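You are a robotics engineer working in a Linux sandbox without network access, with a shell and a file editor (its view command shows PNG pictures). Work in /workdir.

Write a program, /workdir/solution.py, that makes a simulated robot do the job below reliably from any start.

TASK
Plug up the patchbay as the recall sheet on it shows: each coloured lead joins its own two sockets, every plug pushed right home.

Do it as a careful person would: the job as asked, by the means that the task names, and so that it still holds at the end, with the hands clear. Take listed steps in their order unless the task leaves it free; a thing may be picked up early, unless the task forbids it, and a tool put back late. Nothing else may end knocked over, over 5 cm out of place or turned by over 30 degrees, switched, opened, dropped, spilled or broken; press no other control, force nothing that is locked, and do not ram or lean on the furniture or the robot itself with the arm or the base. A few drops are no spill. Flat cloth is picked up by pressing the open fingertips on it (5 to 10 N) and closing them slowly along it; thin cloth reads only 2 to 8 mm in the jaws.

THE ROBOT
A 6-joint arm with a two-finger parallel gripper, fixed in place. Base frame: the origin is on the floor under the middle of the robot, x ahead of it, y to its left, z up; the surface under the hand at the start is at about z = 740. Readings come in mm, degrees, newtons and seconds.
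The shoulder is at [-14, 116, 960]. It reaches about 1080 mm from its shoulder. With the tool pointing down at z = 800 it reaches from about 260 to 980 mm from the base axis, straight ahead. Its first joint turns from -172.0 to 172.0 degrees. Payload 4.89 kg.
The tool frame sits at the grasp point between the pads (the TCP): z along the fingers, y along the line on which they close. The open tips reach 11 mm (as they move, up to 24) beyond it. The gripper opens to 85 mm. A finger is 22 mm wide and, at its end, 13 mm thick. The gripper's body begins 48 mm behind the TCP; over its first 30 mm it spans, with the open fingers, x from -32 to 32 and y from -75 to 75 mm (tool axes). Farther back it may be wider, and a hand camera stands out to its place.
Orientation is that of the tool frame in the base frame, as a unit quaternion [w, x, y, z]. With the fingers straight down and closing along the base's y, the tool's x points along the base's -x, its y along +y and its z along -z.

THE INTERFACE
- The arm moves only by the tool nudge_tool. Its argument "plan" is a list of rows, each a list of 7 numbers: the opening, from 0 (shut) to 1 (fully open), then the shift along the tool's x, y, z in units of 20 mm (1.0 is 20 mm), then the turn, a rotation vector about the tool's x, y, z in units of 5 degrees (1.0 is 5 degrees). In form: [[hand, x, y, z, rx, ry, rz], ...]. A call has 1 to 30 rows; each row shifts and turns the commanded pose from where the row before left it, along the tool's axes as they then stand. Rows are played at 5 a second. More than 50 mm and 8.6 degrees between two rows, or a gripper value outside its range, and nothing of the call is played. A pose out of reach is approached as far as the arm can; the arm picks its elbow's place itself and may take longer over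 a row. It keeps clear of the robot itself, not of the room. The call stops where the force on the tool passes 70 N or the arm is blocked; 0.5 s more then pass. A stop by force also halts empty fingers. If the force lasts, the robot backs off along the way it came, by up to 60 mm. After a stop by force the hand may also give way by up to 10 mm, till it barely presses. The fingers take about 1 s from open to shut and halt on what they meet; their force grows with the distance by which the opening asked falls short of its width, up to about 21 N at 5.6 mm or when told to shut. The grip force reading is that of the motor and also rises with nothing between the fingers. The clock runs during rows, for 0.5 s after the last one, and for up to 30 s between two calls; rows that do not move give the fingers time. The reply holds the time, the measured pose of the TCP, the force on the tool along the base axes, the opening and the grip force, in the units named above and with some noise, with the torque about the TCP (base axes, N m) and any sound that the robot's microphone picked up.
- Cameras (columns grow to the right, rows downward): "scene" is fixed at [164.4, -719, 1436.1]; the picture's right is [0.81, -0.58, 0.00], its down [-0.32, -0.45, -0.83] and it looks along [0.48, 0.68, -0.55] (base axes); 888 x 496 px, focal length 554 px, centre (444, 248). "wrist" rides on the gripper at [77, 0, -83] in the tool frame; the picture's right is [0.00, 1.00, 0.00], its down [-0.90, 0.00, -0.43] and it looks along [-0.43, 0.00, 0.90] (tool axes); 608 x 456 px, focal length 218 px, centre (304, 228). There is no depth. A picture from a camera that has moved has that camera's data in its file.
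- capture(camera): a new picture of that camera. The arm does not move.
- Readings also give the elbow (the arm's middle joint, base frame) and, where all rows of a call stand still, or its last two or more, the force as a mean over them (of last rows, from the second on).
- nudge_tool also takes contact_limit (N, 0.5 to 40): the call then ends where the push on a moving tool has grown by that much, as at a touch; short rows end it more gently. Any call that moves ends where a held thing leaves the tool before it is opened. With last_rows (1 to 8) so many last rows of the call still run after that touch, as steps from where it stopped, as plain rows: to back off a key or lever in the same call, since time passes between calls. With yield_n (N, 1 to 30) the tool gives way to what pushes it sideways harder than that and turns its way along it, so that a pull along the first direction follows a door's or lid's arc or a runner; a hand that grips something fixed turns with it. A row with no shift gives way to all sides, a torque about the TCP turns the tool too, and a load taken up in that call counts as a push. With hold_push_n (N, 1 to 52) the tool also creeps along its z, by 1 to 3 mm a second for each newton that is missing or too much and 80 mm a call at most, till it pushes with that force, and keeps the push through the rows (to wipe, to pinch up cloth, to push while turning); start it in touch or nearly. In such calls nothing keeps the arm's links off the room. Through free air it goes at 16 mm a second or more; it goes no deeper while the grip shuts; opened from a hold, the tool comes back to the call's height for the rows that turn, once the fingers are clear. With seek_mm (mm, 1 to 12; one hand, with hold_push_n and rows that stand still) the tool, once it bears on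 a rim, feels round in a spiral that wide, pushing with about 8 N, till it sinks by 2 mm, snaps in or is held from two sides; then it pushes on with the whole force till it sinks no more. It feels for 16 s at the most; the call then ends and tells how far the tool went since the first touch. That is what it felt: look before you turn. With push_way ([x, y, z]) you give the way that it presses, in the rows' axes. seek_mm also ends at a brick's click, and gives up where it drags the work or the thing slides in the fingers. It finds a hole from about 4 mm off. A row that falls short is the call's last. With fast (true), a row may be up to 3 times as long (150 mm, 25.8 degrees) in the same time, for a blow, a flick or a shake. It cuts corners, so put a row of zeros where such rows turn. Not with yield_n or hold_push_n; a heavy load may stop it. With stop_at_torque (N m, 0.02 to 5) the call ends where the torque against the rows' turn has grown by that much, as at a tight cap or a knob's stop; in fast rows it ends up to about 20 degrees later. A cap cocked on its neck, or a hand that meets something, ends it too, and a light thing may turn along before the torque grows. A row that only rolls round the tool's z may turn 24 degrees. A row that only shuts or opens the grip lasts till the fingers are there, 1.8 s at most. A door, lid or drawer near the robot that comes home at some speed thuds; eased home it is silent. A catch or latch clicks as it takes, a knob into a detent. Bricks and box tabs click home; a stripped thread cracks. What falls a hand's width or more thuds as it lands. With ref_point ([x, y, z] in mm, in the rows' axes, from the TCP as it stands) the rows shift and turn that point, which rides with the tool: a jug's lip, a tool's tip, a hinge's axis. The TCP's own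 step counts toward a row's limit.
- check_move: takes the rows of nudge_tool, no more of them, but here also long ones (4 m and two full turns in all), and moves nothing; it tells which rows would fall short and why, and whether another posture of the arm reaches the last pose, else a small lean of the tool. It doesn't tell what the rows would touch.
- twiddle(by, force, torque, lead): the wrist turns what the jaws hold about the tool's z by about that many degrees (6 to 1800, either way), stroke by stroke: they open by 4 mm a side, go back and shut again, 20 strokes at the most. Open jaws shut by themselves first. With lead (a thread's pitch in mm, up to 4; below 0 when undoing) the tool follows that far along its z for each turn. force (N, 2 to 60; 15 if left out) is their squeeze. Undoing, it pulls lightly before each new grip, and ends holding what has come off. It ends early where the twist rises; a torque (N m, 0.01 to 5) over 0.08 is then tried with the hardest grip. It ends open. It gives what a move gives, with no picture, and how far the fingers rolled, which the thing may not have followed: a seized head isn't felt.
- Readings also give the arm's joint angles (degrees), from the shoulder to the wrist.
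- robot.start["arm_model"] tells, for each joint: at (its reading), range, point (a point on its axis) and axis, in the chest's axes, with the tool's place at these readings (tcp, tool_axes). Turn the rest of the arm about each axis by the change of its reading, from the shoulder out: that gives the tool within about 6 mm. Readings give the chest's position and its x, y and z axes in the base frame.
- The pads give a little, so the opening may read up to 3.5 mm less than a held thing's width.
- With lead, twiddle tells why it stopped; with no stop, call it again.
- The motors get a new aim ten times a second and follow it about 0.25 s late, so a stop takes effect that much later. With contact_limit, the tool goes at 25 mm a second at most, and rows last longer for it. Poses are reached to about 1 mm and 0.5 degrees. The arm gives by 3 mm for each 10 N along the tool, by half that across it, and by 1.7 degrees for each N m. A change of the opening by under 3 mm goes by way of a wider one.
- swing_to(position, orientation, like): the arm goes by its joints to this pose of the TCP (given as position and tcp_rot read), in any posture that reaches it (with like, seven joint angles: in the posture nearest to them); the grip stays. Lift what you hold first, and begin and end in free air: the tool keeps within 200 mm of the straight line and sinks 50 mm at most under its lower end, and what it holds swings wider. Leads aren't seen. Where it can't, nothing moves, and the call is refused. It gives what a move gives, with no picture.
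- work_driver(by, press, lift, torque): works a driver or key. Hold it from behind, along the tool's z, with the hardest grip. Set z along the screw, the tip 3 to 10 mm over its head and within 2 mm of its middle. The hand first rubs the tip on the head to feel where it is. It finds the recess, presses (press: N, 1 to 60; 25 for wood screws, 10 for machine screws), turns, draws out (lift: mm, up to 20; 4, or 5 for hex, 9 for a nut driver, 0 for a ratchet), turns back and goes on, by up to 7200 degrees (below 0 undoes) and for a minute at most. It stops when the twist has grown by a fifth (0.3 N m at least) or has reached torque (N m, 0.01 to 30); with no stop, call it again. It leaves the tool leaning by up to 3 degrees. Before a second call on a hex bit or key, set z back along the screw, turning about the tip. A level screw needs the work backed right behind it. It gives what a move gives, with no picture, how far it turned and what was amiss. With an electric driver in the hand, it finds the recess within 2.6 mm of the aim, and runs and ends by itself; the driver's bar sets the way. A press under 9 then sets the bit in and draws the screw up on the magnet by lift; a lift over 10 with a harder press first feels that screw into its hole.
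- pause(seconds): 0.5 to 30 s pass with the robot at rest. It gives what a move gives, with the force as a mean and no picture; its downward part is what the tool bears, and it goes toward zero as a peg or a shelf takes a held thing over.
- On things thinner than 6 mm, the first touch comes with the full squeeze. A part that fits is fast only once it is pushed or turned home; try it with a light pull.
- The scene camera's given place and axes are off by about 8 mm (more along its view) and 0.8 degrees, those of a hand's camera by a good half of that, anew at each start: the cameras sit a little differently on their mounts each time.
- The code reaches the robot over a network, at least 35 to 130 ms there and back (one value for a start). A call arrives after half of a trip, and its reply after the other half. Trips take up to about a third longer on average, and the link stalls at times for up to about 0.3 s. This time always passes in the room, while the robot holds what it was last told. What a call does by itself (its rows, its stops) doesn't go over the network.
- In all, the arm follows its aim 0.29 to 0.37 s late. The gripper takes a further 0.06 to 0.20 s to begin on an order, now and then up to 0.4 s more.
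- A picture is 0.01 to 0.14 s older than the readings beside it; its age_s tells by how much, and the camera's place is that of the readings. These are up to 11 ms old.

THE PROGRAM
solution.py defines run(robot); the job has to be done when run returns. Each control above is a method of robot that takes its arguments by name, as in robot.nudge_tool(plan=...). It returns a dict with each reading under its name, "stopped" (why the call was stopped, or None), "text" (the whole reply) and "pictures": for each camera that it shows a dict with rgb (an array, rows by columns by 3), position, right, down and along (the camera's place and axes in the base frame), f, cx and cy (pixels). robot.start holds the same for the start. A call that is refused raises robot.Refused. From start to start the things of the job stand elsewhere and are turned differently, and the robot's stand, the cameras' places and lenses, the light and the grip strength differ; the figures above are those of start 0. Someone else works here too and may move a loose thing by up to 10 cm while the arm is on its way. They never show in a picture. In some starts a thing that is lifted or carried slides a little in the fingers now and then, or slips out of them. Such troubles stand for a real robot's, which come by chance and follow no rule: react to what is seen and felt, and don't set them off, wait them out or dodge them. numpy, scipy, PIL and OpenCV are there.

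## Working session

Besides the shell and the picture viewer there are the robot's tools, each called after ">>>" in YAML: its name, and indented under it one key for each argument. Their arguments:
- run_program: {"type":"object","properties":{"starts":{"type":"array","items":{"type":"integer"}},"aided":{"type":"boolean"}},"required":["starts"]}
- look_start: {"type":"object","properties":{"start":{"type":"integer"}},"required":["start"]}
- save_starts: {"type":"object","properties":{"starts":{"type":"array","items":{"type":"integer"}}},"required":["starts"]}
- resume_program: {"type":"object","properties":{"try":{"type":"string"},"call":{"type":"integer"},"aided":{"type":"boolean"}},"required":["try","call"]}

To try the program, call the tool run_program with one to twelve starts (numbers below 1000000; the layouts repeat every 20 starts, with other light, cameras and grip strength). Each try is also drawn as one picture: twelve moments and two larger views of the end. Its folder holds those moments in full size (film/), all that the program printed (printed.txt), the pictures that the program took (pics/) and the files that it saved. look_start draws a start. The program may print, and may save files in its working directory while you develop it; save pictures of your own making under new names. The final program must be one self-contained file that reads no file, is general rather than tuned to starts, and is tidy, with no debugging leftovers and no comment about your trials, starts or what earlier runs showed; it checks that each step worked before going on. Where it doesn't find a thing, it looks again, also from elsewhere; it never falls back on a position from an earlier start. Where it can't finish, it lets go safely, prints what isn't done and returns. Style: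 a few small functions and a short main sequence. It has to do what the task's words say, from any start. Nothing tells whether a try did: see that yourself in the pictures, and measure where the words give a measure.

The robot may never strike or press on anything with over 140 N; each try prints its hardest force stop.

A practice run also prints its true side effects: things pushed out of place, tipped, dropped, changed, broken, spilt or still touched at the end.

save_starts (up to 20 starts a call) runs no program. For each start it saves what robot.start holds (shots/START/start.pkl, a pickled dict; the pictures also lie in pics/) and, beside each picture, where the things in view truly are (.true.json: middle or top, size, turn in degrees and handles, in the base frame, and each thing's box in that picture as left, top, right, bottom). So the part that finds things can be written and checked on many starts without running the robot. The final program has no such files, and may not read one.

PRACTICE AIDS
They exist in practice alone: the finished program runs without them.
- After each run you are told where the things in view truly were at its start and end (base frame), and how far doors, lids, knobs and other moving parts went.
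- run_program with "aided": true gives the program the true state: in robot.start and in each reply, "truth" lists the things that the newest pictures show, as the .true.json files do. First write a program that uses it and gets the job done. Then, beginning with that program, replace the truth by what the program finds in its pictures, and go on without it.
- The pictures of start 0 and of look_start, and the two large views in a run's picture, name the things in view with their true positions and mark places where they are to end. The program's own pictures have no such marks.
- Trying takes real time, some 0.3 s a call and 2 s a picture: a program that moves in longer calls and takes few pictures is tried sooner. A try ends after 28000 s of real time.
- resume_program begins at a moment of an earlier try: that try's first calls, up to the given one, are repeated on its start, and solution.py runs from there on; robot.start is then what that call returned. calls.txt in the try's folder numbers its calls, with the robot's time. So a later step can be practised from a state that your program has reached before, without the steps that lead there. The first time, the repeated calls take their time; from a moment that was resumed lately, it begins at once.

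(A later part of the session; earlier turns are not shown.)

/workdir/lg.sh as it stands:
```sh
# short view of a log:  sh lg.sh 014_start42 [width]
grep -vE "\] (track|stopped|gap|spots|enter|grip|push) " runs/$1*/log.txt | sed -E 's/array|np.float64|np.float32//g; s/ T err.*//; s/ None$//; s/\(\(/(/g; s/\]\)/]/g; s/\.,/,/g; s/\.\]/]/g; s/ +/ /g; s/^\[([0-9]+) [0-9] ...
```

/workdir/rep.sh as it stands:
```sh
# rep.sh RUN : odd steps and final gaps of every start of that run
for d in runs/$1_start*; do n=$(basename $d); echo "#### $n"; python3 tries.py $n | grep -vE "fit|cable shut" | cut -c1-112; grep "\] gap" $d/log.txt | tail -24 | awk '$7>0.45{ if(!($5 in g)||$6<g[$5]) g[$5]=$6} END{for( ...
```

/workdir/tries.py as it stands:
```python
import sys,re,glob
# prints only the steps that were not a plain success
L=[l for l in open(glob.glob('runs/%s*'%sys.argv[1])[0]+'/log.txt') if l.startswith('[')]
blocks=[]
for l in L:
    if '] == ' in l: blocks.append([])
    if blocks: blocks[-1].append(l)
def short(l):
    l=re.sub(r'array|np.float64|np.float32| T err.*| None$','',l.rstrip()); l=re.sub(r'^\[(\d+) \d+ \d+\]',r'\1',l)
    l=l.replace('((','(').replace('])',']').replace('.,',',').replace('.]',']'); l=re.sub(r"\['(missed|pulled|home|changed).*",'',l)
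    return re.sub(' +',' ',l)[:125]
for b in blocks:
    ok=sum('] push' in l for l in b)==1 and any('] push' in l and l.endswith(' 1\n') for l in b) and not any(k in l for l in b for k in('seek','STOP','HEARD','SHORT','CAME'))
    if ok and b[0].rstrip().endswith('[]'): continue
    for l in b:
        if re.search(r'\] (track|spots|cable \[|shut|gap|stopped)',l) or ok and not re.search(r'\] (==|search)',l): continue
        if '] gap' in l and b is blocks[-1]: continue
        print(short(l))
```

View /workdir/tmp/a.png

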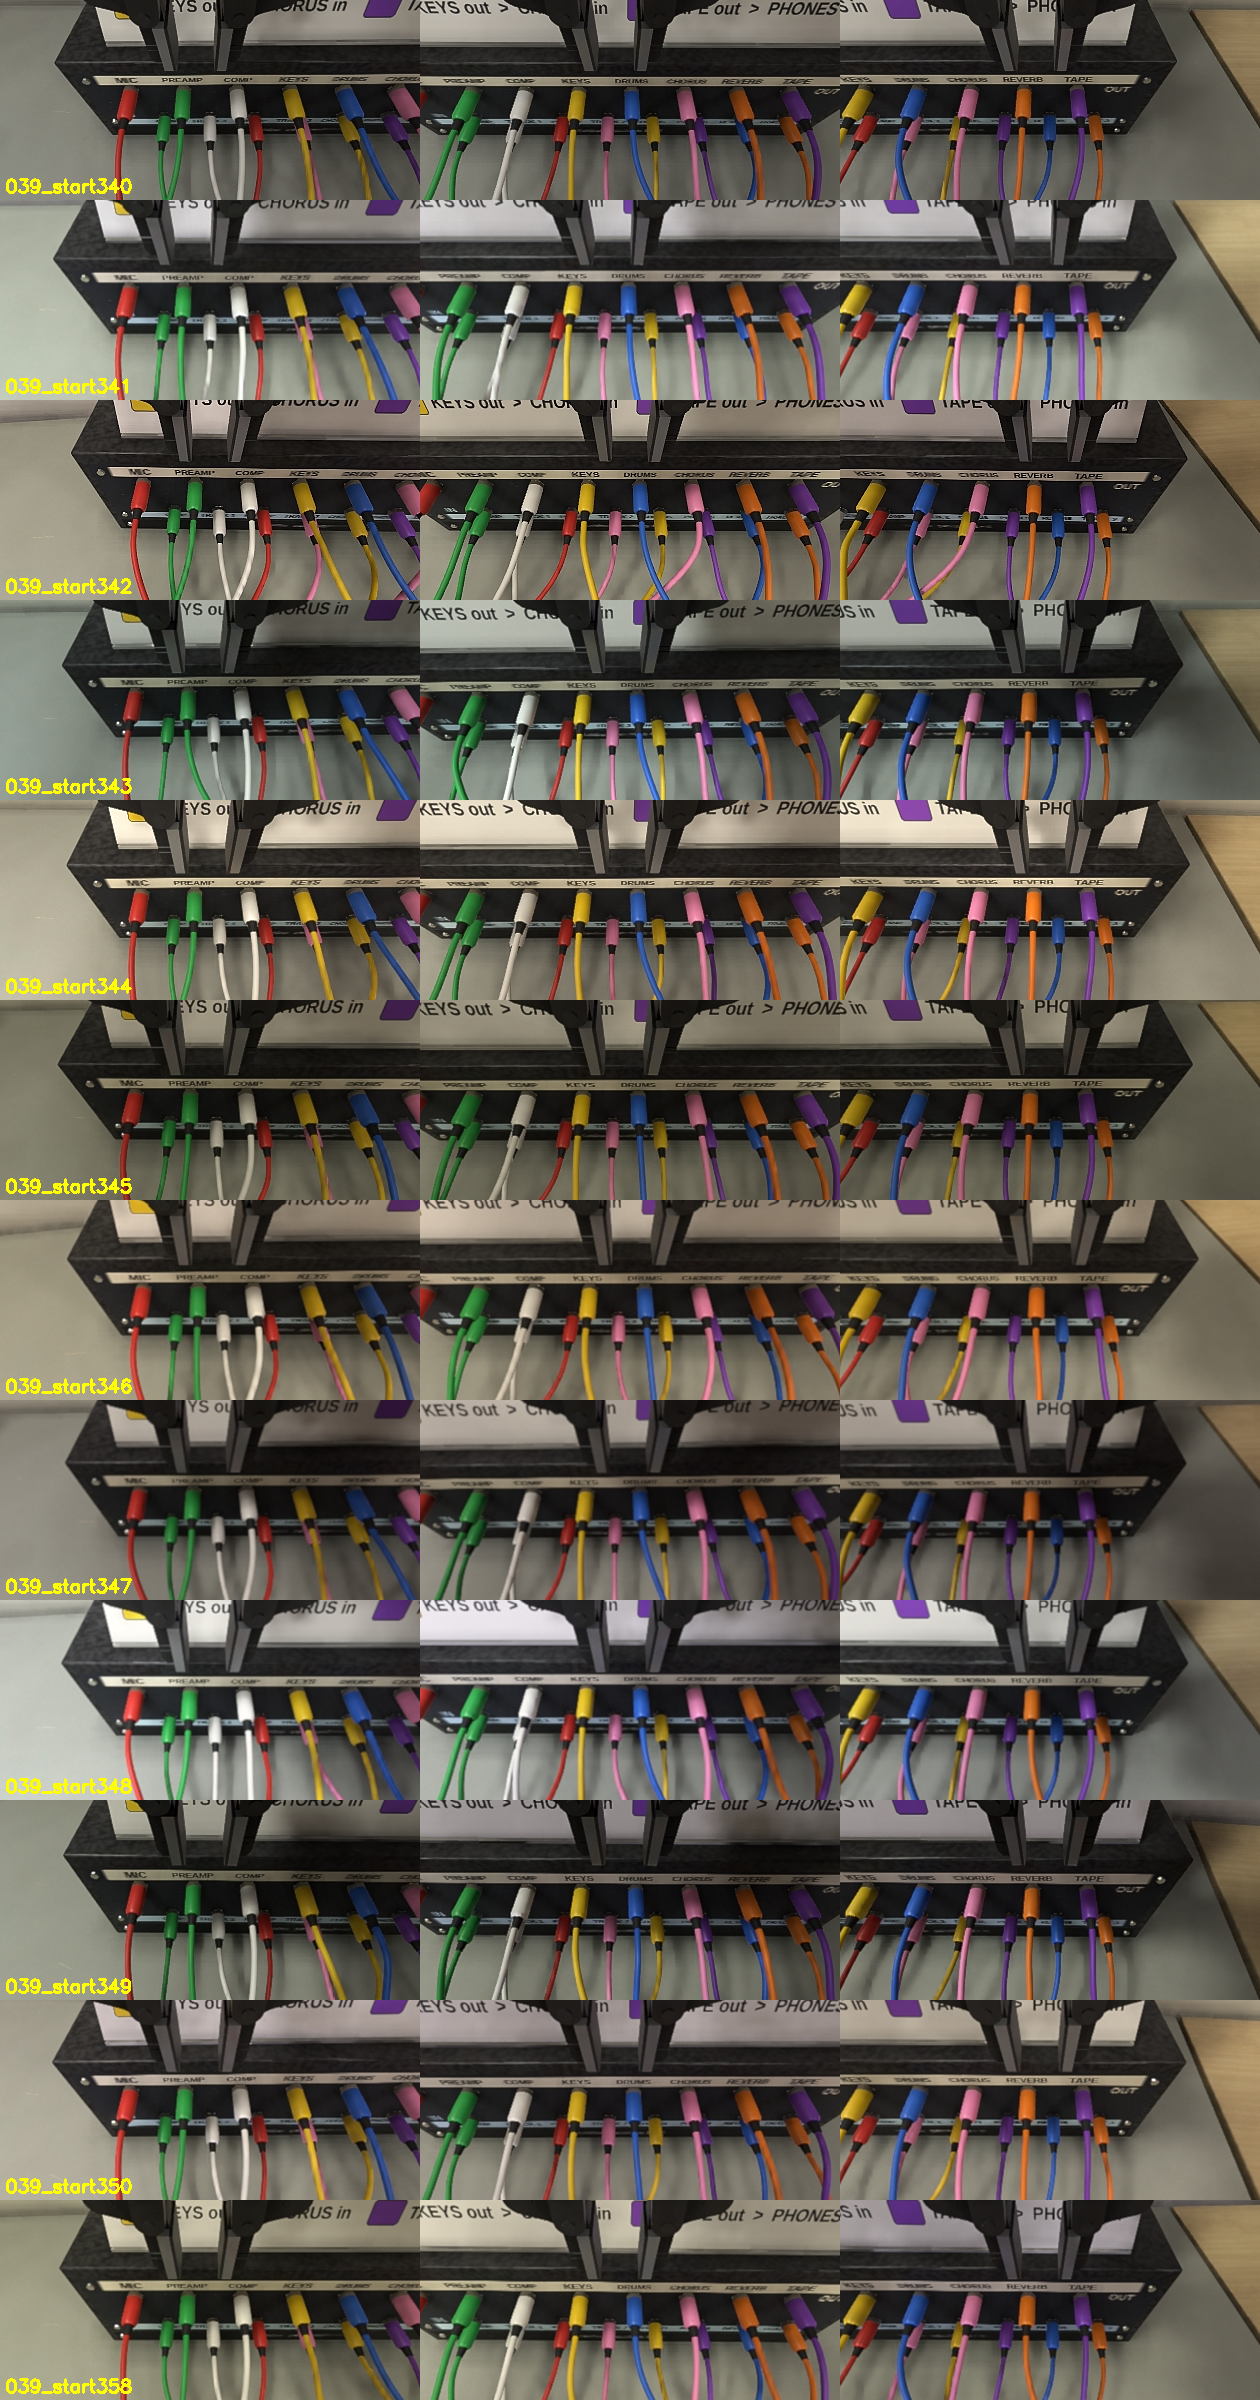

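>>> run_program:
  starts: [351,352,353,354,355,356,357,359,5002,5016,5017,5019]

```text
start 351: the program ran to its end; ended at 891 s after 429 calls; force stops 0; side effects: none; picture: runs/040_start351/film.png
truly, at the start (base frame, mm): green patch lead middle [402.0, 121.0, 744.0]; green jack plug middle [508.0, 196.0, 747.0], turned -65.0 degrees; green jack plug middle [547.0, 165.0, 747.0], turned -69.0 degrees; red patch lead middle [421.0, 73.0, 745.0]; red jack plug middle [570.0, 80.0, 747.0], turned -92.0 degrees; red jack plug middle [548.0, 40.0, 747.0], turned -94.0 degrees; white patch lead middle [379.0, -45.0, 743.0]; white jack plug middle [507.0, -12.0, 747.0], turned -85.0 degrees; white jack plug middle [527.0, -54.0, 747.0], turned -85.0 degrees; yellow patch lead middle [392.0, -112.0, 743.0]; yellow jack plug middle [540.0, -105.0, 747.0], turned -96.0 degrees; yellow jack plug middle [519.0, -147.0, 747.0], turned -96.0 degrees; blue patch lead middle [411.0, -197.0, 743.0]; blue jack plug middle [544.0, -190.0, 747.0], turned -97.0 degrees; blue jack plug middle [554.0, -236.0, 747.0], turned -97.0 degrees; pink patch lead middle [401.0, -320.0, 743.0]
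truly, at the end (base frame, mm): green patch lead middle [518.0, 29.0, 808.0]; green jack plug middle [650.0, 10.0, 852.0], turned -94.0 degrees; green jack plug middle [652.0, 36.0, 802.0], turned -93.0 degrees; red patch lead middle [526.0, 0.0, 814.0]; red jack plug middle [653.0, 62.0, 852.0], turned 87.0 degrees; red jack plug middle [645.0, -68.0, 802.0], turned 86.0 degrees; white patch lead middle [519.0, -14.0, 796.0]; white jack plug middle [647.0, -42.0, 852.0], turned -94.0 degrees; white jack plug middle [648.0, -16.0, 802.0], turned -93.0 degrees; yellow patch lead middle [512.0, -121.0, 789.0]; yellow jack plug middle [643.0, -94.0, 852.0], turned -94.0 degrees; yellow jack plug middle [638.0, -172.0, 802.0], turned -94.0 degrees; blue patch lead middle [513.0, -206.0, 804.0]; blue jack plug middle [632.0, -275.0, 802.0], turned -94.0 degrees; blue jack plug middle [640.0, -146.0, 852.0], turned -93.0 degrees; pink patch lead middle [511.0, -164.0, 790.0]
plugged 16 tries {9: ['missed', 'home'], 10: ['pulled', 'home'], 14: ['pulled', 'home']}
Every lead is plugged as the sheet shows.

start 352: the program ran to its end; ended at 821 s after 407 calls; force stops 0; side effects: none; picture: runs/040_start352/film.png
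truly, at the start (base frame, mm): green patch lead middle [412.0, 376.0, 743.0]; green jack plug middle [539.0, 337.0, 747.0], turned -117.0 degrees; green jack plug middle [533.0, 291.0, 747.0], turned -117.0 degrees; red patch lead middle [407.0, 170.0, 745.0]; red jack plug middle [547.0, 219.0, 747.0], turned -79.0 degrees; red jack plug middle [539.0, 182.0, 747.0], turned -78.0 degrees; white patch lead middle [375.0, 128.0, 744.0]; white jack plug middle [504.0, 107.0, 747.0], turned -107.0 degrees; white jack plug middle [509.0, 62.0, 747.0], turned -107.0 degrees; yellow patch lead middle [402.0, -27.0, 743.0]; yellow jack plug middle [549.0, -8.0, 747.0], turned -91.0 degrees; yellow jack plug middle [533.0, -52.0, 747.0], turned -91.0 degrees; blue patch lead middle [423.0, -118.0, 743.0]; blue jack plug middle [553.0, -89.0, 747.0], turned -87.0 degrees; blue jack plug middle [571.0, -132.0, 747.0], turned -87.0 degrees; pink patch lead middle [432.0, -217.0, 743.0]
truly, at the end (base frame, mm): green patch lead middle [556.0, 179.0, 816.0]; green jack plug middle [686.0, 140.0, 852.0], turned -99.0 degrees; green jack plug middle [690.0, 166.0, 802.0], turned -98.0 degrees; red patch lead middle [561.0, 159.0, 804.0]; red jack plug middle [674.0, 63.0, 802.0], turned -99.0 degrees; red jack plug middle [694.0, 191.0, 852.0], turned 76.0 degrees; white patch lead middle [551.0, 127.0, 803.0]; white jack plug middle [678.0, 89.0, 852.0], turned -99.0 degrees; white jack plug middle [682.0, 114.0, 802.0], turned -98.0 degrees; yellow patch lead middle [543.0, 39.0, 804.0]; yellow jack plug middle [658.0, -40.0, 802.0], turned -99.0 degrees; yellow jack plug middle [670.0, 37.0, 852.0], turned -98.0 degrees; blue patch lead middle [528.0, -46.0, 794.0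]; blue jack plug middle [662.0, -14.0, 852.0], turned -99.0 degrees; blue jack plug middle [643.0, -143.0, 802.0], turned -99.0 degrees; pink patch lead middle [537.0, -11.0, 791.0]
plugged 16 tries {13: ['made room', 'home']}
Every lead is plugged as the sheet shows.

start 353: the program ran to its end; ended at 886 s after 454 calls; force stops 2, the hardest at 70 N; side effects: none; picture: runs/040_start353/film.png
truly, at the start (base frame, mm): green patch lead middle [569.0, 418.0, 743.0]; green jack plug middle [702.0, 388.0, 747.0], turned -129.0 degrees; green jack plug middle [686.0, 343.0, 747.0], turned -129.0 degrees; red patch lead middle [545.0, 208.0, 743.0]; red jack plug middle [677.0, 276.0, 747.0], turned -71.0 degrees; red jack plug middle [676.0, 229.0, 747.0], turned -71.0 degrees; white patch lead middle [388.0, 97.0, 743.0]; white jack plug middle [516.0, 130.0, 747.0], turned -86.0 degrees; white jack plug middle [536.0, 87.0, 747.0], turned -86.0 degrees; yellow patch lead middle [382.0, 31.0, 743.0]; yellow jack plug middle [530.0, 40.0, 747.0], turned -95.0 degrees; yellow jack plug middle [511.0, -3.0, 747.0], turned -95.0 degrees; blue patch lead middle [424.0, -72.0, 743.0]; blue jack plug middle [555.0, -52.0, 747.0], turned -91.0 degrees; blue jack plug middle [571.0, -96.0, 747.0], turned -91.0 degrees; pink patch lead middle [396.0, -213.0, 743.0]
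truly, at the end (base frame, mm): green patch lead middle [557.0, 89.0, 807.0]; green jack plug middle [687.0, 77.0, 852.0], turned -100.0 degrees; green jack plug middle [691.0, 102.0, 802.0], turned -99.0 degrees; red patch lead middle [560.0, 91.0, 790.0]; red jack plug middle [695.0, 128.0, 852.0], turned -100.0 degrees; red jack plug middle [674.0, 0.0, 802.0], turned -99.0 degrees; white patch lead middle [552.0, 50.0, 797.0]; white jack plug middle [678.0, 25.0, 852.0], turned -100.0 degrees; white jack plug middle [683.0, 51.0, 802.0], turned -99.0 degrees; yellow patch lead middle [541.0, -42.0, 796.0]; yellow jack plug middle [670.0, -26.0, 852.0], turned 81.0 degrees; yellow jack plug middle [657.0, -103.0, 802.0], turned 80.0 degrees; blue patch lead middle [532.0, -121.0, 800.0]; blue jack plug middle [639.0, -205.0, 802.0], turned -100.0 degrees; blue jack plug middle [661.0, -77.0, 852.0], turned -99.0 degrees; pink patch lead middle [528.0, -79.0, 796.0]
plugged 16 tries {12: ['pulled', 'pulled', 'home'], 14: ['pulled', 'home']}
Every lead is plugged as the sheet shows.

start 354: the program ran to its end; ended at 850 s after 421 calls; force stops 0; side effects: none; picture: runs/040_start354/film.png
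truly, at the start (base frame, mm): green patch lead middle [452.0, 307.0, 743.0]; green jack plug middle [582.0, 331.0, 747.0], turned -90.0 degrees; green jack plug middle [598.0, 287.0, 747.0], turned -90.0 degrees; red patch lead middle [578.0, 374.0, 743.0]; red jack plug middle [723.0, 344.0, 747.0], turned -110.0 degrees; red jack plug middle [693.0, 308.0, 747.0], turned -110.0 degrees; white patch lead middle [447.0, 161.0, 743.0]; white jack plug middle [578.0, 182.0, 747.0], turned -91.0 degrees; white jack plug middle [594.0, 138.0, 747.0], turned -91.0 degrees; yellow patch lead middle [469.0, 32.0, 745.0]; yellow jack plug middle [610.0, 73.0, 747.0], turned -81.0 degrees; yellow jack plug middle [600.0, 45.0, 747.0], turned -78.0 degrees; blue patch lead middle [456.0, -26.0, 744.0]; blue jack plug middle [586.0, -36.0, 747.0], turned -104.0 degrees; blue jack plug middle [599.0, -69.0, 747.0], turned -100.0 degrees; pink patch lead middle [433.0, -148.0, 743.0]
truly, at the end (base frame, mm): green patch lead middle [553.0, 85.0, 811.0]; green jack plug middle [687.0, 81.0, 852.0], turned -89.0 degrees; green jack plug middle [687.0, 107.0, 802.0], turned -88.0 degrees; red patch lead middle [560.0, 71.0, 790.0]; red jack plug middle [686.0, 133.0, 852.0], turned -89.0 degrees; red jack plug middle [689.0, 3.0, 802.0], turned -89.0 degrees; white patch lead middle [554.0, 33.0, 810.0]; white jack plug middle [688.0, 29.0, 852.0], turned -89.0 degrees; white jack plug middle [688.0, 55.0, 802.0], turned -88.0 degrees; yellow patch lead middle [567.0, -61.0, 794.0]; yellow jack plug middle [690.0, -23.0, 852.0], turned 92.0 degrees; yellow jack plug middle [691.0, -101.0, 802.0], turned 91.0 degrees; blue patch lead middle [567.0, -139.0, 815.0]; blue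 jack plug middle [691.0, -75.0, 852.0], turned 92.0 degrees; blue jack plug middle [694.0, -205.0, 802.0], turned 91.0 degrees; pink patch lead middle [560.0, -101.0, 795.0]
plugged 16 tries {12: ['pulled', 'home'], 14: ['pulled', 'home']}
Every lead is plugged as the sheet shows.

start 355: the program ran to its end; ended at 997 s after 497 calls; force stops 0; side effects: none; picture: runs/040_start355/film.png
truly, at the start (base frame, mm): green patch lead middle [490.0, 149.0, 743.0]; green jack plug middle [623.0, 155.0, 747.0], turned -97.0 degrees; green jack plug middle [634.0, 110.0, 747.0], turned -97.0 degrees; red patch lead middle [462.0, 66.0, 743.0]; red jack plug middle [609.0, 46.0, 747.0], turned -106.0 degrees; red jack plug middle [581.0, 8.0, 747.0], turned -106.0 degrees; white patch lead middle [496.0, -104.0, 744.0]; white jack plug middle [627.0, -60.0, 747.0], turned -77.0 degrees; white jack plug middle [636.0, -93.0, 747.0], turned -75.0 degrees; yellow patch lead middle [524.0, -155.0, 744.0]; yellow jack plug middle [671.0, -140.0, 747.0], turned -93.0 degrees; yellow jack plug middle [655.0, -185.0, 747.0], turned -92.0 degrees; blue patch lead middle [482.0, -298.0, 743.0]; blue jack plug middle [607.0, -253.0, 747.0], turned -79.0 degrees; blue jack plug middle [631.0, -293.0, 747.0], turned -79.0 degrees; pink patch lead middle [509.0, -359.0, 743.0]
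truly, at the end (base frame, mm): green patch lead middle [596.0, -38.0, 791.0]; green jack plug middle [723.0, -9.0, 802.0], turned -86.0 degrees; green jack plug middle [725.0, -35.0, 852.0], turned -86.0 degrees; red patch lead middle [598.0, -64.0, 799.0]; red jack plug middle [721.0, 17.0, 852.0], turned -86.0 degrees; red jack plug middle [731.0, -113.0, 802.0], turned -86.0 degrees; white patch lead middle [599.0, -80.0, 787.0]; white jack plug middle [727.0, -61.0, 802.0], turned -86.0 degrees; white jack plug middle [729.0, -87.0, 852.0], turned -86.0 degrees; yellow patch lead middle [610.0, -161.0, 805.0]; yellow jack plug middle [738.0, -216.0, 802.0], turned -86.0 degrees; yellow jack plug middle [733.0, -139.0, 852.0], turned -86.0 degrees; blue patch lead middle [619.0, -264.0, 803.0]; blue jack plug middle [746.0, -320.0, 802.0], turned -86.0 degrees; blue jack plug middle [736.0, -191.0, 852.0], turned -85.0 degrees; pink patch lead middle [612.0, -227.0, 788.0]
plugged 16 tries {12: ['pulled', 'pulled', 'missed', 'pulled', 'home'], 14: ['pulled', 'home']}
Every lead is plugged as the sheet shows.

start 356: the program ran to its end; ended at 991 s after 502 calls; force stops 0; side effects: none; picture: runs/040_start356/film.png
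truly, at the start (base frame, mm): green patch lead middle [486.0, 275.0, 743.0]; green jack plug middle [615.0, 242.0, 747.0], turned -114.0 degrees; green jack plug middle [612.0, 195.0, 747.0], turned -114.0 degrees; red patch lead middle [311.0, 9.0, 744.0]; red jack plug middle [456.0, 52.0, 747.0], turned -81.0 degrees; red jack plug middle [442.0, -16.0, 747.0], turned -89.0 degrees; white patch lead middle [434.0, 51.0, 743.0]; white jack plug middle [569.0, 49.0, 747.0], turned -99.0 degrees; white jack plug middle [572.0, 6.0, 747.0], turned -95.0 degrees; yellow patch lead middle [443.0, -65.0, 743.0]; yellow jack plug middle [589.0, -98.0, 747.0], turned -115.0 degrees; yellow jack plug middle [556.0, -131.0, 747.0], turned -115.0 degrees; blue patch lead middle [414.0, -213.0, 743.0]; blue jack plug middle [543.0, -181.0, 747.0], turned -86.0 degrees; blue jack plug middle [562.0, -224.0, 747.0], turned -86.0 degrees; pink patch lead middle [399.0, -308.0, 743.0]
truly, at the end (base frame, mm): green patch lead middle [508.0, -47.0, 801.0]; green jack plug middle [639.0, -66.0, 852.0], turned -89.0 degrees; green jack plug middle [638.0, -40.0, 802.0], turned -88.0 degrees; red patch lead middle [508.0, -80.0, 798.0]; red jack plug middle [638.0, -14.0, 852.0], turned -88.0 degrees; red jack plug middle [641.0, -144.0, 802.0], turned -89.0 degrees; white patch lead middle [506.0, -114.0, 811.0]; white jack plug middle [641.0, -118.0, 852.0], turned -89.0 degrees; white jack plug middle [640.0, -92.0, 802.0], turned -88.0 degrees; yellow patch lead middle [518.0, -185.0, 809.0]; yellow jack plug middle [644.0, -248.0, 802.0], turned -89.0 degrees; yellow jack plug middle [642.0, -170.0, 852.0], turned 91.0 degrees; blue patch lead middle [521.0, -284.0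, 815.0]; blue jack plug middle [643.0, -222.0, 852.0], turned 92.0 degrees; blue jack plug middle [646.0, -352.0, 802.0], turned 91.0 degrees; pink patch lead middle [516.0, -254.0, 789.0]
plugged 16 tries {10: ['missed', 'not in', 'home'], 12: ['pulled', 'home'], 14: ['pulled', 'pulled', 'home']}
Every lead is plugged as the sheet shows.

start 357: the program ran to its end; ended at 889 s after 430 calls; force stops 0; side effects: none; picture: runs/040_start357/film.png
truly, at the start (base frame, mm): green patch lead middle [467.0, 178.0, 745.0]; green jack plug middle [595.0, 144.0, 747.0], turned -115.0 degrees; green jack plug middle [591.0, 96.0, 747.0], turned -117.0 degrees; red patch lead middle [563.0, 116.0, 743.0]; red jack plug middle [710.0, 94.0, 747.0], turned -107.0 degrees; red jack plug middle [682.0, 56.0, 747.0], turned -107.0 degrees; white patch lead middle [491.0, -29.0, 743.0]; white jack plug middle [623.0, -37.0, 747.0], turned -104.0 degrees; white jack plug middle [629.0, -84.0, 747.0], turned -104.0 degrees; yellow patch lead middle [519.0, -116.0, 743.0]; yellow jack plug middle [663.0, -154.0, 747.0], turned -113.0 degrees; yellow jack plug middle [631.0, -188.0, 747.0], turned -113.0 degrees; blue patch lead middle [444.0, -276.0, 743.0]; blue jack plug middle [573.0, -243.0, 747.0], turned -86.0 degrees; blue jack plug middle [592.0, -286.0, 747.0], turned -86.0 degrees; pink patch lead middle [484.0, -335.0, 743.0]
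truly, at the end (base frame, mm): green patch lead middle [612.0, -68.0, 789.0]; green jack plug middle [742.0, -52.0, 802.0], turned -91.0 degrees; green jack plug middle [742.0, -78.0, 852.0], turned -90.0 degrees; red patch lead middle [612.0, -86.0, 793.0]; red jack plug middle [742.0, -26.0, 852.0], turned -90.0 degrees; red jack plug middle [741.0, -156.0, 802.0], turned -90.0 degrees; white patch lead middle [607.0, -121.0, 811.0]; white jack plug middle [741.0, -130.0, 852.0], turned -91.0 degrees; white jack plug middle [741.0, -104.0, 802.0], turned -90.0 degrees; yellow patch lead middle [615.0, -198.0, 805.0]; yellow jack plug middle [740.0, -260.0, 802.0], turned -91.0 degrees; yellow jack plug middle [741.0, -182.0, 852.0], turned -90.0 degrees; blue patch lead middle [620.0, -296.0, 799.0]; blue jack plug middle [740.0, -364.0, 802.0], turned -91.0 degrees; blue jack plug middle [741.0, -234.0, 852.0], turned -90.0 degrees; pink patch lead middle [617.0, -250.0, 790.0]
plugged 16 tries {12: ['pulled', 'home'], 14: ['pulled', 'home']}
Every lead is plugged as the sheet shows.

start 359: the program ran to its end; ended at 849 s after 400 calls; force stops 0; side effects: none; picture: runs/040_start359/film.png
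truly, at the start (base frame, mm): green patch lead middle [563.0, 271.0, 745.0]; green jack plug middle [688.0, 311.0, 747.0], turned -85.0 degrees; green jack plug middle [713.0, 268.0, 747.0], turned -82.0 degrees; red patch lead middle [517.0, 258.0, 746.0]; red jack plug middle [659.0, 212.0, 747.0], turned -121.0 degrees; red jack plug middle [620.0, 172.0, 747.0], turned -121.0 degrees; white patch lead middle [452.0, 145.0, 745.0]; white jack plug middle [582.0, 145.0, 749.0], turned 96.0 degrees; white jack plug middle [593.0, 113.0, 747.0], turned 73.0 degrees; yellow patch lead middle [532.0, 41.0, 743.0]; yellow jack plug middle [675.0, 3.0, 747.0], turned -109.0 degrees; yellow jack plug middle [642.0, -31.0, 747.0], turned -114.0 degrees; blue patch lead middle [527.0, -138.0, 743.0]; blue jack plug middle [654.0, -100.0, 747.0], turned -83.0 degrees; blue jack plug middle [675.0, -142.0, 747.0], turned -83.0 degrees; pink patch lead middle [415.0, -197.0, 743.0]
truly, at the end (base frame, mm): green patch lead middle [599.0, 91.0, 788.0]; green jack plug middle [727.0, 111.0, 802.0], turned -89.0 degrees; green jack plug middle [727.0, 85.0, 852.0], turned -89.0 degrees; red patch lead middle [599.0, 75.0, 792.0]; red jack plug middle [727.0, 137.0, 852.0], turned -89.0 degrees; red jack plug middle [729.0, 7.0, 802.0], turned -89.0 degrees; white patch lead middle [599.0, 20.0, 818.0]; white jack plug middle [728.0, 33.0, 852.0], turned 91.0 degrees; white jack plug middle [728.0, 59.0, 802.0], turned 91.0 degrees; yellow patch lead middle [600.0, -58.0, 790.0]; yellow jack plug middle [729.0, -19.0, 852.0], turned -89.0 degrees; yellow jack plug middle [731.0, -97.0, 802.0], turned -89.0 degrees; blue patch lead middle [611.0, -137.0, 799.0]; blue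 jack plug middle [732.0, -201.0, 802.0], turned -89.0 degrees; blue jack plug middle [730.0, -71.0, 852.0], turned -89.0 degrees; pink patch lead middle [607.0, -90.0, 789.0]
plugged 16 tries {14: ['pulled', 'home']}
Every lead is plugged as the sheet shows.

start 5002: the program ran to its end; ended at 1099 s after 558 calls; force stops 0; side effects: none; picture: runs/040_start5002/film.png
truly, at the start (base frame, mm): green patch lead middle [452.0, 204.0, 743.0]; green jack plug middle [577.0, 250.0, 747.0], turned -80.0 degrees; green jack plug middle [601.0, 209.0, 747.0], turned -80.0 degrees; red patch lead middle [387.0, 123.0, 743.0]; red jack plug middle [534.0, 142.0, 747.0], turned -91.0 degrees; red jack plug middle [518.0, 98.0, 747.0], turned -91.0 degrees; white patch lead middle [369.0, 48.0, 743.0]; white jack plug middle [505.0, 59.0, 747.0], turned -90.0 degrees; white jack plug middle [509.0, 31.0, 747.0], turned -86.0 degrees; yellow patch lead middle [432.0, -66.0, 745.0]; yellow jack plug middle [579.0, -64.0, 747.0], turned 93.0 degrees; yellow jack plug middle [551.0, -109.0, 749.0], turned 64.0 degrees; blue patch lead middle [418.0, -137.0, 743.0]; blue jack plug middle [551.0, -134.0, 747.0], turned -99.0 degrees; blue jack plug middle [561.0, -180.0, 747.0], turned -99.0 degrees; pink patch lead middle [398.0, -225.0, 743.0]
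truly, at the end (base frame, mm): green patch lead middle [555.0, 73.0, 800.0]; green jack plug middle [680.0, 32.0, 852.0], turned -98.0 degrees; green jack plug middle [684.0, 58.0, 802.0], turned -97.0 degrees; red patch lead middle [549.0, 37.0, 796.0]; red jack plug middle [687.0, 83.0, 852.0], turned -97.0 degrees; red jack plug middle [670.0, -45.0, 802.0], turned -97.0 degrees; white patch lead middle [543.0, 6.0, 795.0]; white jack plug middle [677.0, 6.0, 802.0], turned -97.0 degrees; white jack plug middle [674.0, -20.0, 852.0], turned -97.0 degrees; yellow patch lead middle [528.0, -96.0, 814.0]; yellow jack plug middle [657.0, -149.0, 802.0], turned 83.0 degrees; yellow jack plug middle [667.0, -71.0, 852.0], turned -97.0 degrees; blue patch lead middle [532.0, -173.0, 801.0]; blue jack plug middle [644.0, -252.0, 802.0], turned -98.0 degrees; blue jack plug middle [661.0, -123.0, 852.0], turned -97.0 degrees; pink patch lead middle [534.0, -114.0, 788.0]
plugged 16 tries {3: ['pulled', 'home'], 10: ['made room', 'missed', 'made room', 'missed', 'made room', 'missed', 'made room', 'not in', 'home'], 14: ['pulled', 'home']}
Every lead is plugged as the sheet shows.

start 5016: the program ran to its end; ended at 847 s after 414 calls; force stops 0; side effects: none; picture: runs/040_start5016/film.png
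truly, at the start (base frame, mm): green patch lead middle [486.0, 275.0, 743.0]; green jack plug middle [615.0, 242.0, 747.0], turned -114.0 degrees; green jack plug middle [612.0, 195.0, 747.0], turned -114.0 degrees; red patch lead middle [311.0, 9.0, 744.0]; red jack plug middle [456.0, 52.0, 747.0], turned -81.0 degrees; red jack plug middle [442.0, -16.0, 747.0], turned -89.0 degrees; white patch lead middle [434.0, 51.0, 743.0]; white jack plug middle [569.0, 49.0, 747.0], turned -99.0 degrees; white jack plug middle [572.0, 6.0, 747.0], turned -95.0 degrees; yellow patch lead middle [443.0, -65.0, 743.0]; yellow jack plug middle [589.0, -98.0, 747.0], turned -115.0 degrees; yellow jack plug middle [556.0, -131.0, 747.0], turned -115.0 degrees; blue patch lead middle [414.0, -213.0, 743.0]; blue jack plug middle [543.0, -181.0, 747.0], turned -86.0 degrees; blue jack plug middle [562.0, -224.0, 747.0], turned -86.0 degrees; pink patch lead middle [399.0, -308.0, 743.0]
truly, at the end (base frame, mm): green patch lead middle [507.0, -56.0, 802.0]; green jack plug middle [639.0, -66.0, 852.0], turned -89.0 degrees; green jack plug middle [639.0, -40.0, 802.0], turned -88.0 degrees; red patch lead middle [515.0, -71.0, 811.0]; red jack plug middle [641.0, -144.0, 802.0], turned -89.0 degrees; red jack plug middle [638.0, -14.0, 852.0], turned -88.0 degrees; white patch lead middle [512.0, -88.0, 804.0]; white jack plug middle [641.0, -118.0, 852.0], turned -89.0 degrees; white jack plug middle [640.0, -92.0, 802.0], turned -88.0 degrees; yellow patch lead middle [515.0, -190.0, 797.0]; yellow jack plug middle [644.0, -248.0, 802.0], turned 91.0 degrees; yellow jack plug middle [642.0, -170.0, 852.0], turned 91.0 degrees; blue patch lead middle [523.0, -290.0,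 804.0]; blue jack plug middle [646.0, -352.0, 802.0], turned -89.0 degrees; blue jack plug middle [643.0, -222.0, 852.0], turned -88.0 degrees; pink patch lead middle [516.0, -251.0, 789.0]
plugged 16 tries {12: ['pulled', 'home'], 14: ['pulled', 'home']}
Every lead is plugged as the sheet shows.

start 5017: the program ran to its end; ended at 1060 s after 501 calls; force stops 0; side effects: none; picture: runs/040_start5017/film.png
truly, at the start (base frame, mm): green patch lead middle [467.0, 178.0, 745.0]; green jack plug middle [595.0, 144.0, 747.0], turned -115.0 degrees; green jack plug middle [591.0, 96.0, 747.0], turned -117.0 degrees; red patch lead middle [563.0, 116.0, 743.0]; red jack plug middle [710.0, 94.0, 747.0], turned -107.0 degrees; red jack plug middle [682.0, 56.0, 747.0], turned -107.0 degrees; white patch lead middle [491.0, -29.0, 743.0]; white jack plug middle [623.0, -37.0, 747.0], turned -104.0 degrees; white jack plug middle [629.0, -84.0, 747.0], turned -104.0 degrees; yellow patch lead middle [519.0, -116.0, 743.0]; yellow jack plug middle [663.0, -154.0, 747.0], turned -113.0 degrees; yellow jack plug middle [631.0, -188.0, 747.0], turned -113.0 degrees; blue patch lead middle [444.0, -276.0, 743.0]; blue jack plug middle [573.0, -243.0, 747.0], turned -86.0 degrees; blue jack plug middle [592.0, -286.0, 747.0], turned -86.0 degrees; pink patch lead middle [484.0, -335.0, 743.0]
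truly, at the end (base frame, mm): green patch lead middle [609.0, -71.0, 795.0]; green jack plug middle [742.0, -52.0, 802.0], turned 91.0 degrees; green jack plug middle [742.0, -78.0, 852.0], turned -91.0 degrees; red patch lead middle [608.0, -88.0, 803.0]; red jack plug middle [742.0, -26.0, 852.0], turned -90.0 degrees; red jack plug middle [741.0, -156.0, 802.0], turned -90.0 degrees; white patch lead middle [607.0, -122.0, 811.0]; white jack plug middle [741.0, -130.0, 852.0], turned -91.0 degrees; white jack plug middle [741.0, -104.0, 802.0], turned -90.0 degrees; yellow patch lead middle [611.0, -216.0, 789.0]; yellow jack plug middle [741.0, -182.0, 852.0], turned -90.0 degrees; yellow jack plug middle [740.0, -260.0, 802.0], turned -90.0 degrees; blue patch lead middle [619.0, -294.0, 798.0]; blue jack plug middle [740.0, -364.0, 802.0], turned -91.0 degrees; blue jack plug middle [740.0, -234.0, 852.0], turned -90.0 degrees; pink patch lead middle [609.0, -258.0, 795.0]
plugged 16 tries {8: ['made room', 'missed', 'made room', 'missed', 'pulled', 'home'], 14: ['pulled', 'missed', 'home']}
Every lead is plugged as the sheet shows.

start 5019: the program ran to its end; ended at 856 s after 406 calls; force stops 0; side effects: none; picture: runs/040_start5019/film.png
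truly, at the start (base frame, mm): green patch lead middle [563.0, 271.0, 745.0]; green jack plug middle [689.0, 311.0, 747.0], turned -85.0 degrees; green jack plug middle [713.0, 267.0, 747.0], turned -82.0 degrees; red patch lead middle [517.0, 258.0, 746.0]; red jack plug middle [659.0, 211.0, 747.0], turned -121.0 degrees; red jack plug middle [620.0, 172.0, 747.0], turned -121.0 degrees; white patch lead middle [452.0, 145.0, 745.0]; white jack plug middle [582.0, 145.0, 749.0], turned 96.0 degrees; white jack plug middle [593.0, 113.0, 747.0], turned 73.0 degrees; yellow patch lead middle [532.0, 41.0, 743.0]; yellow jack plug middle [675.0, 3.0, 747.0], turned -109.0 degrees; yellow jack plug middle [642.0, -32.0, 747.0], turned -114.0 degrees; blue patch lead middle [527.0, -138.0, 743.0]; blue jack plug middle [654.0, -100.0, 747.0], turned -84.0 degrees; blue jack plug middle [675.0, -142.0, 747.0], turned -84.0 degrees; pink patch lead middle [415.0, -198.0, 743.0]
truly, at the end (base frame, mm): green patch lead middle [599.0, 90.0, 789.0]; green jack plug middle [727.0, 111.0, 802.0], turned -89.0 degrees; green jack plug middle [727.0, 85.0, 852.0], turned -89.0 degrees; red patch lead middle [599.0, 74.0, 792.0]; red jack plug middle [727.0, 137.0, 852.0], turned -89.0 degrees; red jack plug middle [729.0, 7.0, 802.0], turned -89.0 degrees; white patch lead middle [599.0, 20.0, 818.0]; white jack plug middle [728.0, 33.0, 852.0], turned 91.0 degrees; white jack plug middle [728.0, 58.0, 802.0], turned 91.0 degrees; yellow patch lead middle [601.0, -57.0, 788.0]; yellow jack plug middle [729.0, -19.0, 852.0], turned -89.0 degrees; yellow jack plug middle [731.0, -97.0, 802.0], turned -89.0 degrees; blue patch lead middle [611.0, -122.0, 806.0]; blue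 jack plug middle [730.0, -71.0, 852.0], turned 91.0 degrees; blue jack plug middle [732.0, -201.0, 802.0], turned 91.0 degrees; pink patch lead middle [605.0, -88.0, 794.0]
plugged 16 tries {14: ['pulled', 'home']}
Every lead is plugged as the sheet shows.
```

```bash
cd /workdir && sh rep.sh 040 | grep -E "^####|^-?[0-9?]+\.?[0-9]? -?[0-9?]\.?[0-9]? |HEARD|STOP|CAME|PRESS|GONE" | grep -v "it sank"| cut -c1-130; sh lg.sh 040_start353 150 | grep -B12 -A8 "70 N"
```

```text
#### 040_start351
28 STOP stopped in row 7: the held thing left the tool; the commanded pose is now t
0.8 1.6 1.0 0.8 0.8 0.7 1.3 0.9 1.3 1.1 1.0 0.5 0.7 0.7 0.9 0.7 
#### 040_start352
0.4 1.0 0.6 0.6 0.4 -0.6 0.5 0.5 0.3 0.1 0.1 -0.3 0.6 0.2 0.2 0.3 
#### 040_start353
188 STOP stopped in row 12: the force on the tool passed its limit at 70 N (the read
189 STOP stopped in row 1: the force on the tool passed its limit at 70 N (the readi
0.3 0.5 -0.0 0.1 0.0 0.1 0.1 0.2 0.6 0.2 0.1 -0.3 -0.1 -0.1 0.2 0.1 
#### 040_start354
0.0 -0.2 0.0 -0.0 0.2 -0.2 -0.1 0.2 -0.3 -0.3 -0.1 -0.4 0.1 -0.3 0.1 -0.1 
#### 040_start355
0.3 1.1 0.8 0.6 0.8 1.1 1.1 1.0 1.0 1.1 0.7 0.3 0.7 0.8 0.7 1.0 
#### 040_start356
114 STOP stopped in row 7: the held thing left the tool; the commanded pose is now t
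0.3 1.5 1.5 0.4 1.9 1.7 1.9 1.9 1.2 1.1 1.2 1.4 1.6 1.7 1.9 2.1 
#### 040_start357
0.1 0.3 0.3 0.4 0.5 -0.1 0.2 0.1 0.1 0.0 0.4 0.2 0.1 0.1 0.2 0.3 
#### 040_start359
0.3 0.5 0.4 0.0 0.3 0.3 -0.1 0.1 0.3 0.1 0.1 0.2 0.1 0.0 0.3 0.2 
#### 040_start5002
0.8 1.0 0.4 0.5 0.6 0.4 1.1 0.7 0.5 0.8 0.6 0.2 0.5 0.8 0.7 0.9 
#### 040_start5016
-1.5 0.1 -0.1 -0.6 -0.0 -0.4 0.0 -0.2 -0.2 -0.5 -0.3 -0.7 -0.5 -0.5 -0.4 -0.1 
#### 040_start5017
376 STOP stopped in row 7: the held thing left the tool; the commanded pose is now t
-0.0 0.4 0.0 -0.0 -0.0 -0.3 -0.2 -0.2 0.1 0.0 0.1 -0.3 -0.3 -0.2 -0.4 -0.2 
#### 040_start5019
-0.0 1.0 0.6 0.0 0.3 0.2 0.7 0.4 0.7 0.4 0.6 -0.0 0.2 0.2 0.4 0.6 
135 fit ([-249.4, 262.3, 8. ], ([86.5, -0.6], (0.9545454545454546))
137 down [ 0.3 0.7 -1. ] [-0.4 1.1 -0.2] 18.00
139 shut 13.90 [ 4. 0. -20.4 -0. -0.2] [-0.1 0.3 0.2]
153 == pink 11 0.00 []
157 search (-123, -154) [([-113, -154, 7], -4, 0.99, (2.0)), ([-124, -201, 7], -4, 0.94, (10.0))]
159 fit ([-113.6, -154.7, 7.3], ([-2.7, 0.3], (1.0))
161 down [-1.4 0.6 -0.3] [-0.5 -0.8 1.1] 18.00
163 shut 14.10 [ 7.3 0. -20.5 -0. -0.1] [-0.7 -0.1 -0.3]
178 == yellow 12 0.00 []
182 search (-173, 57) [([-167, 82, 7], -4, 0.99, (403.0)), ([-179, 34, 7], -4, 0.92, (367.0))]
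184 cable [-315.6 22.1 2.5] 0 1.0
186 cable [-315.7 20.9 2.5] 0 1.0
188 STOP stopped in row 12: the force on the tool passed its limit at 70 N (the read
188 down [-1.1 -1.6 2.1] [0.2 0.2 0.7] 18.00
189 STOP stopped in row 1: the force on the tool passed its limit at 70 N (the readi
189 cable shut 17.90 [-316.6 19.2 25.7]
189 pulled [-316.6 19.2 25.7] 17.90 [-0.7 1.3 -0.4]
197 == yellow 12 0.00 ['pulled']
201 search (-179, 34) [([-179, 34, 7], -4, 0.98, (367.0)), ([-167, 82, 7], -4, 0.76, (391.0))]
203 cable [-311.4 72.4 2.5] -10 1.0
205 cable [-310.9 72.2 2.5] -10 1.0
207 down [1. 0.4 0.9] [-1.4 -0.4 1.7] 18.00
208 cable shut 4.00 [-309.9 72.8 25. ]
```

```bash
cd /workdir && sh lg.sh 040_start5002 150 | awk '/== red 10/{p=1} /== red 0/{p=0} p' | cut -c1-120
```

```text
103 == red 10 38.00 []
107 search (-184, 209) [([-188, 213, 7], 4, 0.84, (95.0)), ([-178, 231, 7], -4, 0.81, (70.0))]
109 fit ([-178.7, 232.3, 8.7], ([-0.8, -0.7], (0.8939393939393939))
111 down [ 0.7 -0.3 12.8] [-0.2 0.7 2.2] 18.00
114 down [ 0.2 0.2 -1.3] [0.7 0.1 2.4] 22.00
116 slid [ 0.2 0.1 -1. ] [ 0.4 0.6 -0.9]
119 == red 10 38.00 ['made room']
123 search (-178, 231) [([-212, 214, 7], 12, 0.91, (74.0)), ([-198, 233, 7], -4, 0.9, (59.0))]
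125 fit ([-212.3, 214.1, 7.7], ([10.9, -0.5], (0.9696969696969697))
127 down [-0.5 -0.2 7. ] [-1.1 0. 0.9] 18.00
135 == red 10 38.00 ['made room', 'missed']
139 search (-212, 214) [([-213, 214, 7], 12, 0.95, (376.0)), ([-198, 235, 7], -4, 0.84, (63.0))]
141 fit ([-199.4, 234.9, 8.7], ([-0.4, -1. ], (0.9848484848484849))
143 down [-0.2 -0.8 13. ] [ 0.2 -0.6 0.1] 18.00
146 down [-0.2 -1.2 -1.3] [0.6 0.7 0.3] 22.00
148 slid [ 0.9 1. -0.6] [ 1.2 0.4 -0.9]
151 == red 10 38.00 ['made room', 'missed', 'made room']
155 search (-198, 235) [([-234, 215, 7], 12, 0.9, (92.0)), ([-220, 236, 7], -4, 0.87, (57.0))]
157 fit ([-221.3, 236.6, 8.1], ([-0.7, -0.6], (0.9696969696969697))
159 down [-0.3 0.2 13.4] [-0.3 0.9 1.5] 18.00
167 == red 10 38.00 ['made room', 'missed', 'made room', 'missed']
171 search (-220, 236) [([-233, 216, 7], 12, 0.9, (81.0)), ([-221, 235, 7], -4, 0.83, (360.0))]
173 fit ([-234.2, 216.6, 8.5], ([12.5, -0.3], (0.9393939393939394))
175 down [-0.3 -1. 6.3] [ 0.5 -0.8 0.2] 18.00
178 down [-0.7 -0.5 -1.2] [-0.7 0.6 1.8] 22.00
180 slid [ 0.6 0.1 -0.9] [2.5 1.1 3.1]
183 == red 10 38.00 ['made room', 'missed', 'made room', 'missed', 'made room']
187 search (-233, 216) [([-272, 225, 7], -4, 0.99, (93.0)), ([-266, 204, 7], 12, 0.97, (248.0))]
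189 fit ([-272.1, 224.9, 8.3], ([-6. , -0.7], (0.9545454545454546))
191 down [0. 0.9 8.8] [ 0.3 0.5 -0.5] 18.00
199 == red 10 38.00 ['made room', 'missed', 'made room', 'missed', 'made room', 'missed']
203 search (-272, 225) [([-272, 225, 7], -4, 0.99, (370.0)), ([-266, 200, 7], 4, 0.99, (70.0))]
205 fit ([-266.5, 200. , 8.2], ([ 6.8, -1.8], (0.9848484848484849))
207 down [ 0.2 -0.3 12. ] [ 0.3 -0.1 1.2] 27.45
210 down [ 0.3 -0.3 -0.9] [0.3 0.5 0.1] 22.00
212 slid [-0.1 0.4 0.7] [-0.8 1. -0.1]
215 == red 10 38.00 ['made room', 'missed', 'made room', 'missed', 'made room', 'missed', 'made room']
219 search (-266, 200) [([-295, 197, 7], 12, 0.99, (164.0)), ([-304, 233, 7], 4, 0.96, (158.0))]
221 fit ([-295.6, 196.9, 8.3], ([8.1, 0.1], (0.9848484848484849))
223 down [ 0.3 0. -2.3] [ 0. -0.6 0.3] 18.00
225 shut 14.20 [ 4.3 0. -19. -0. 15.1] [-0.1 0.2 0.2]
242 == red 10 38.00 ['made room', 'missed', 'made room', 'missed', 'made room', 'missed', 'made room', 'not in']
246 search (-220, 255) [([-219, 257, 7], 76, 0.99, (1.0)), ([-286, 284, 7], 92, 0.98, (9.0))]
250 fit ([-219.4, 256.6, 7.9], ([76.2, -1.2], (0.9848484848484849))
252 down [-0.6 -1.5 -0.4] [-0.7 -0.1 0.4] 18.00
254 shut 13.90 [ 5.9 -0. -20.4 0. -4.9] [0.3 0.1 1. ]
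```

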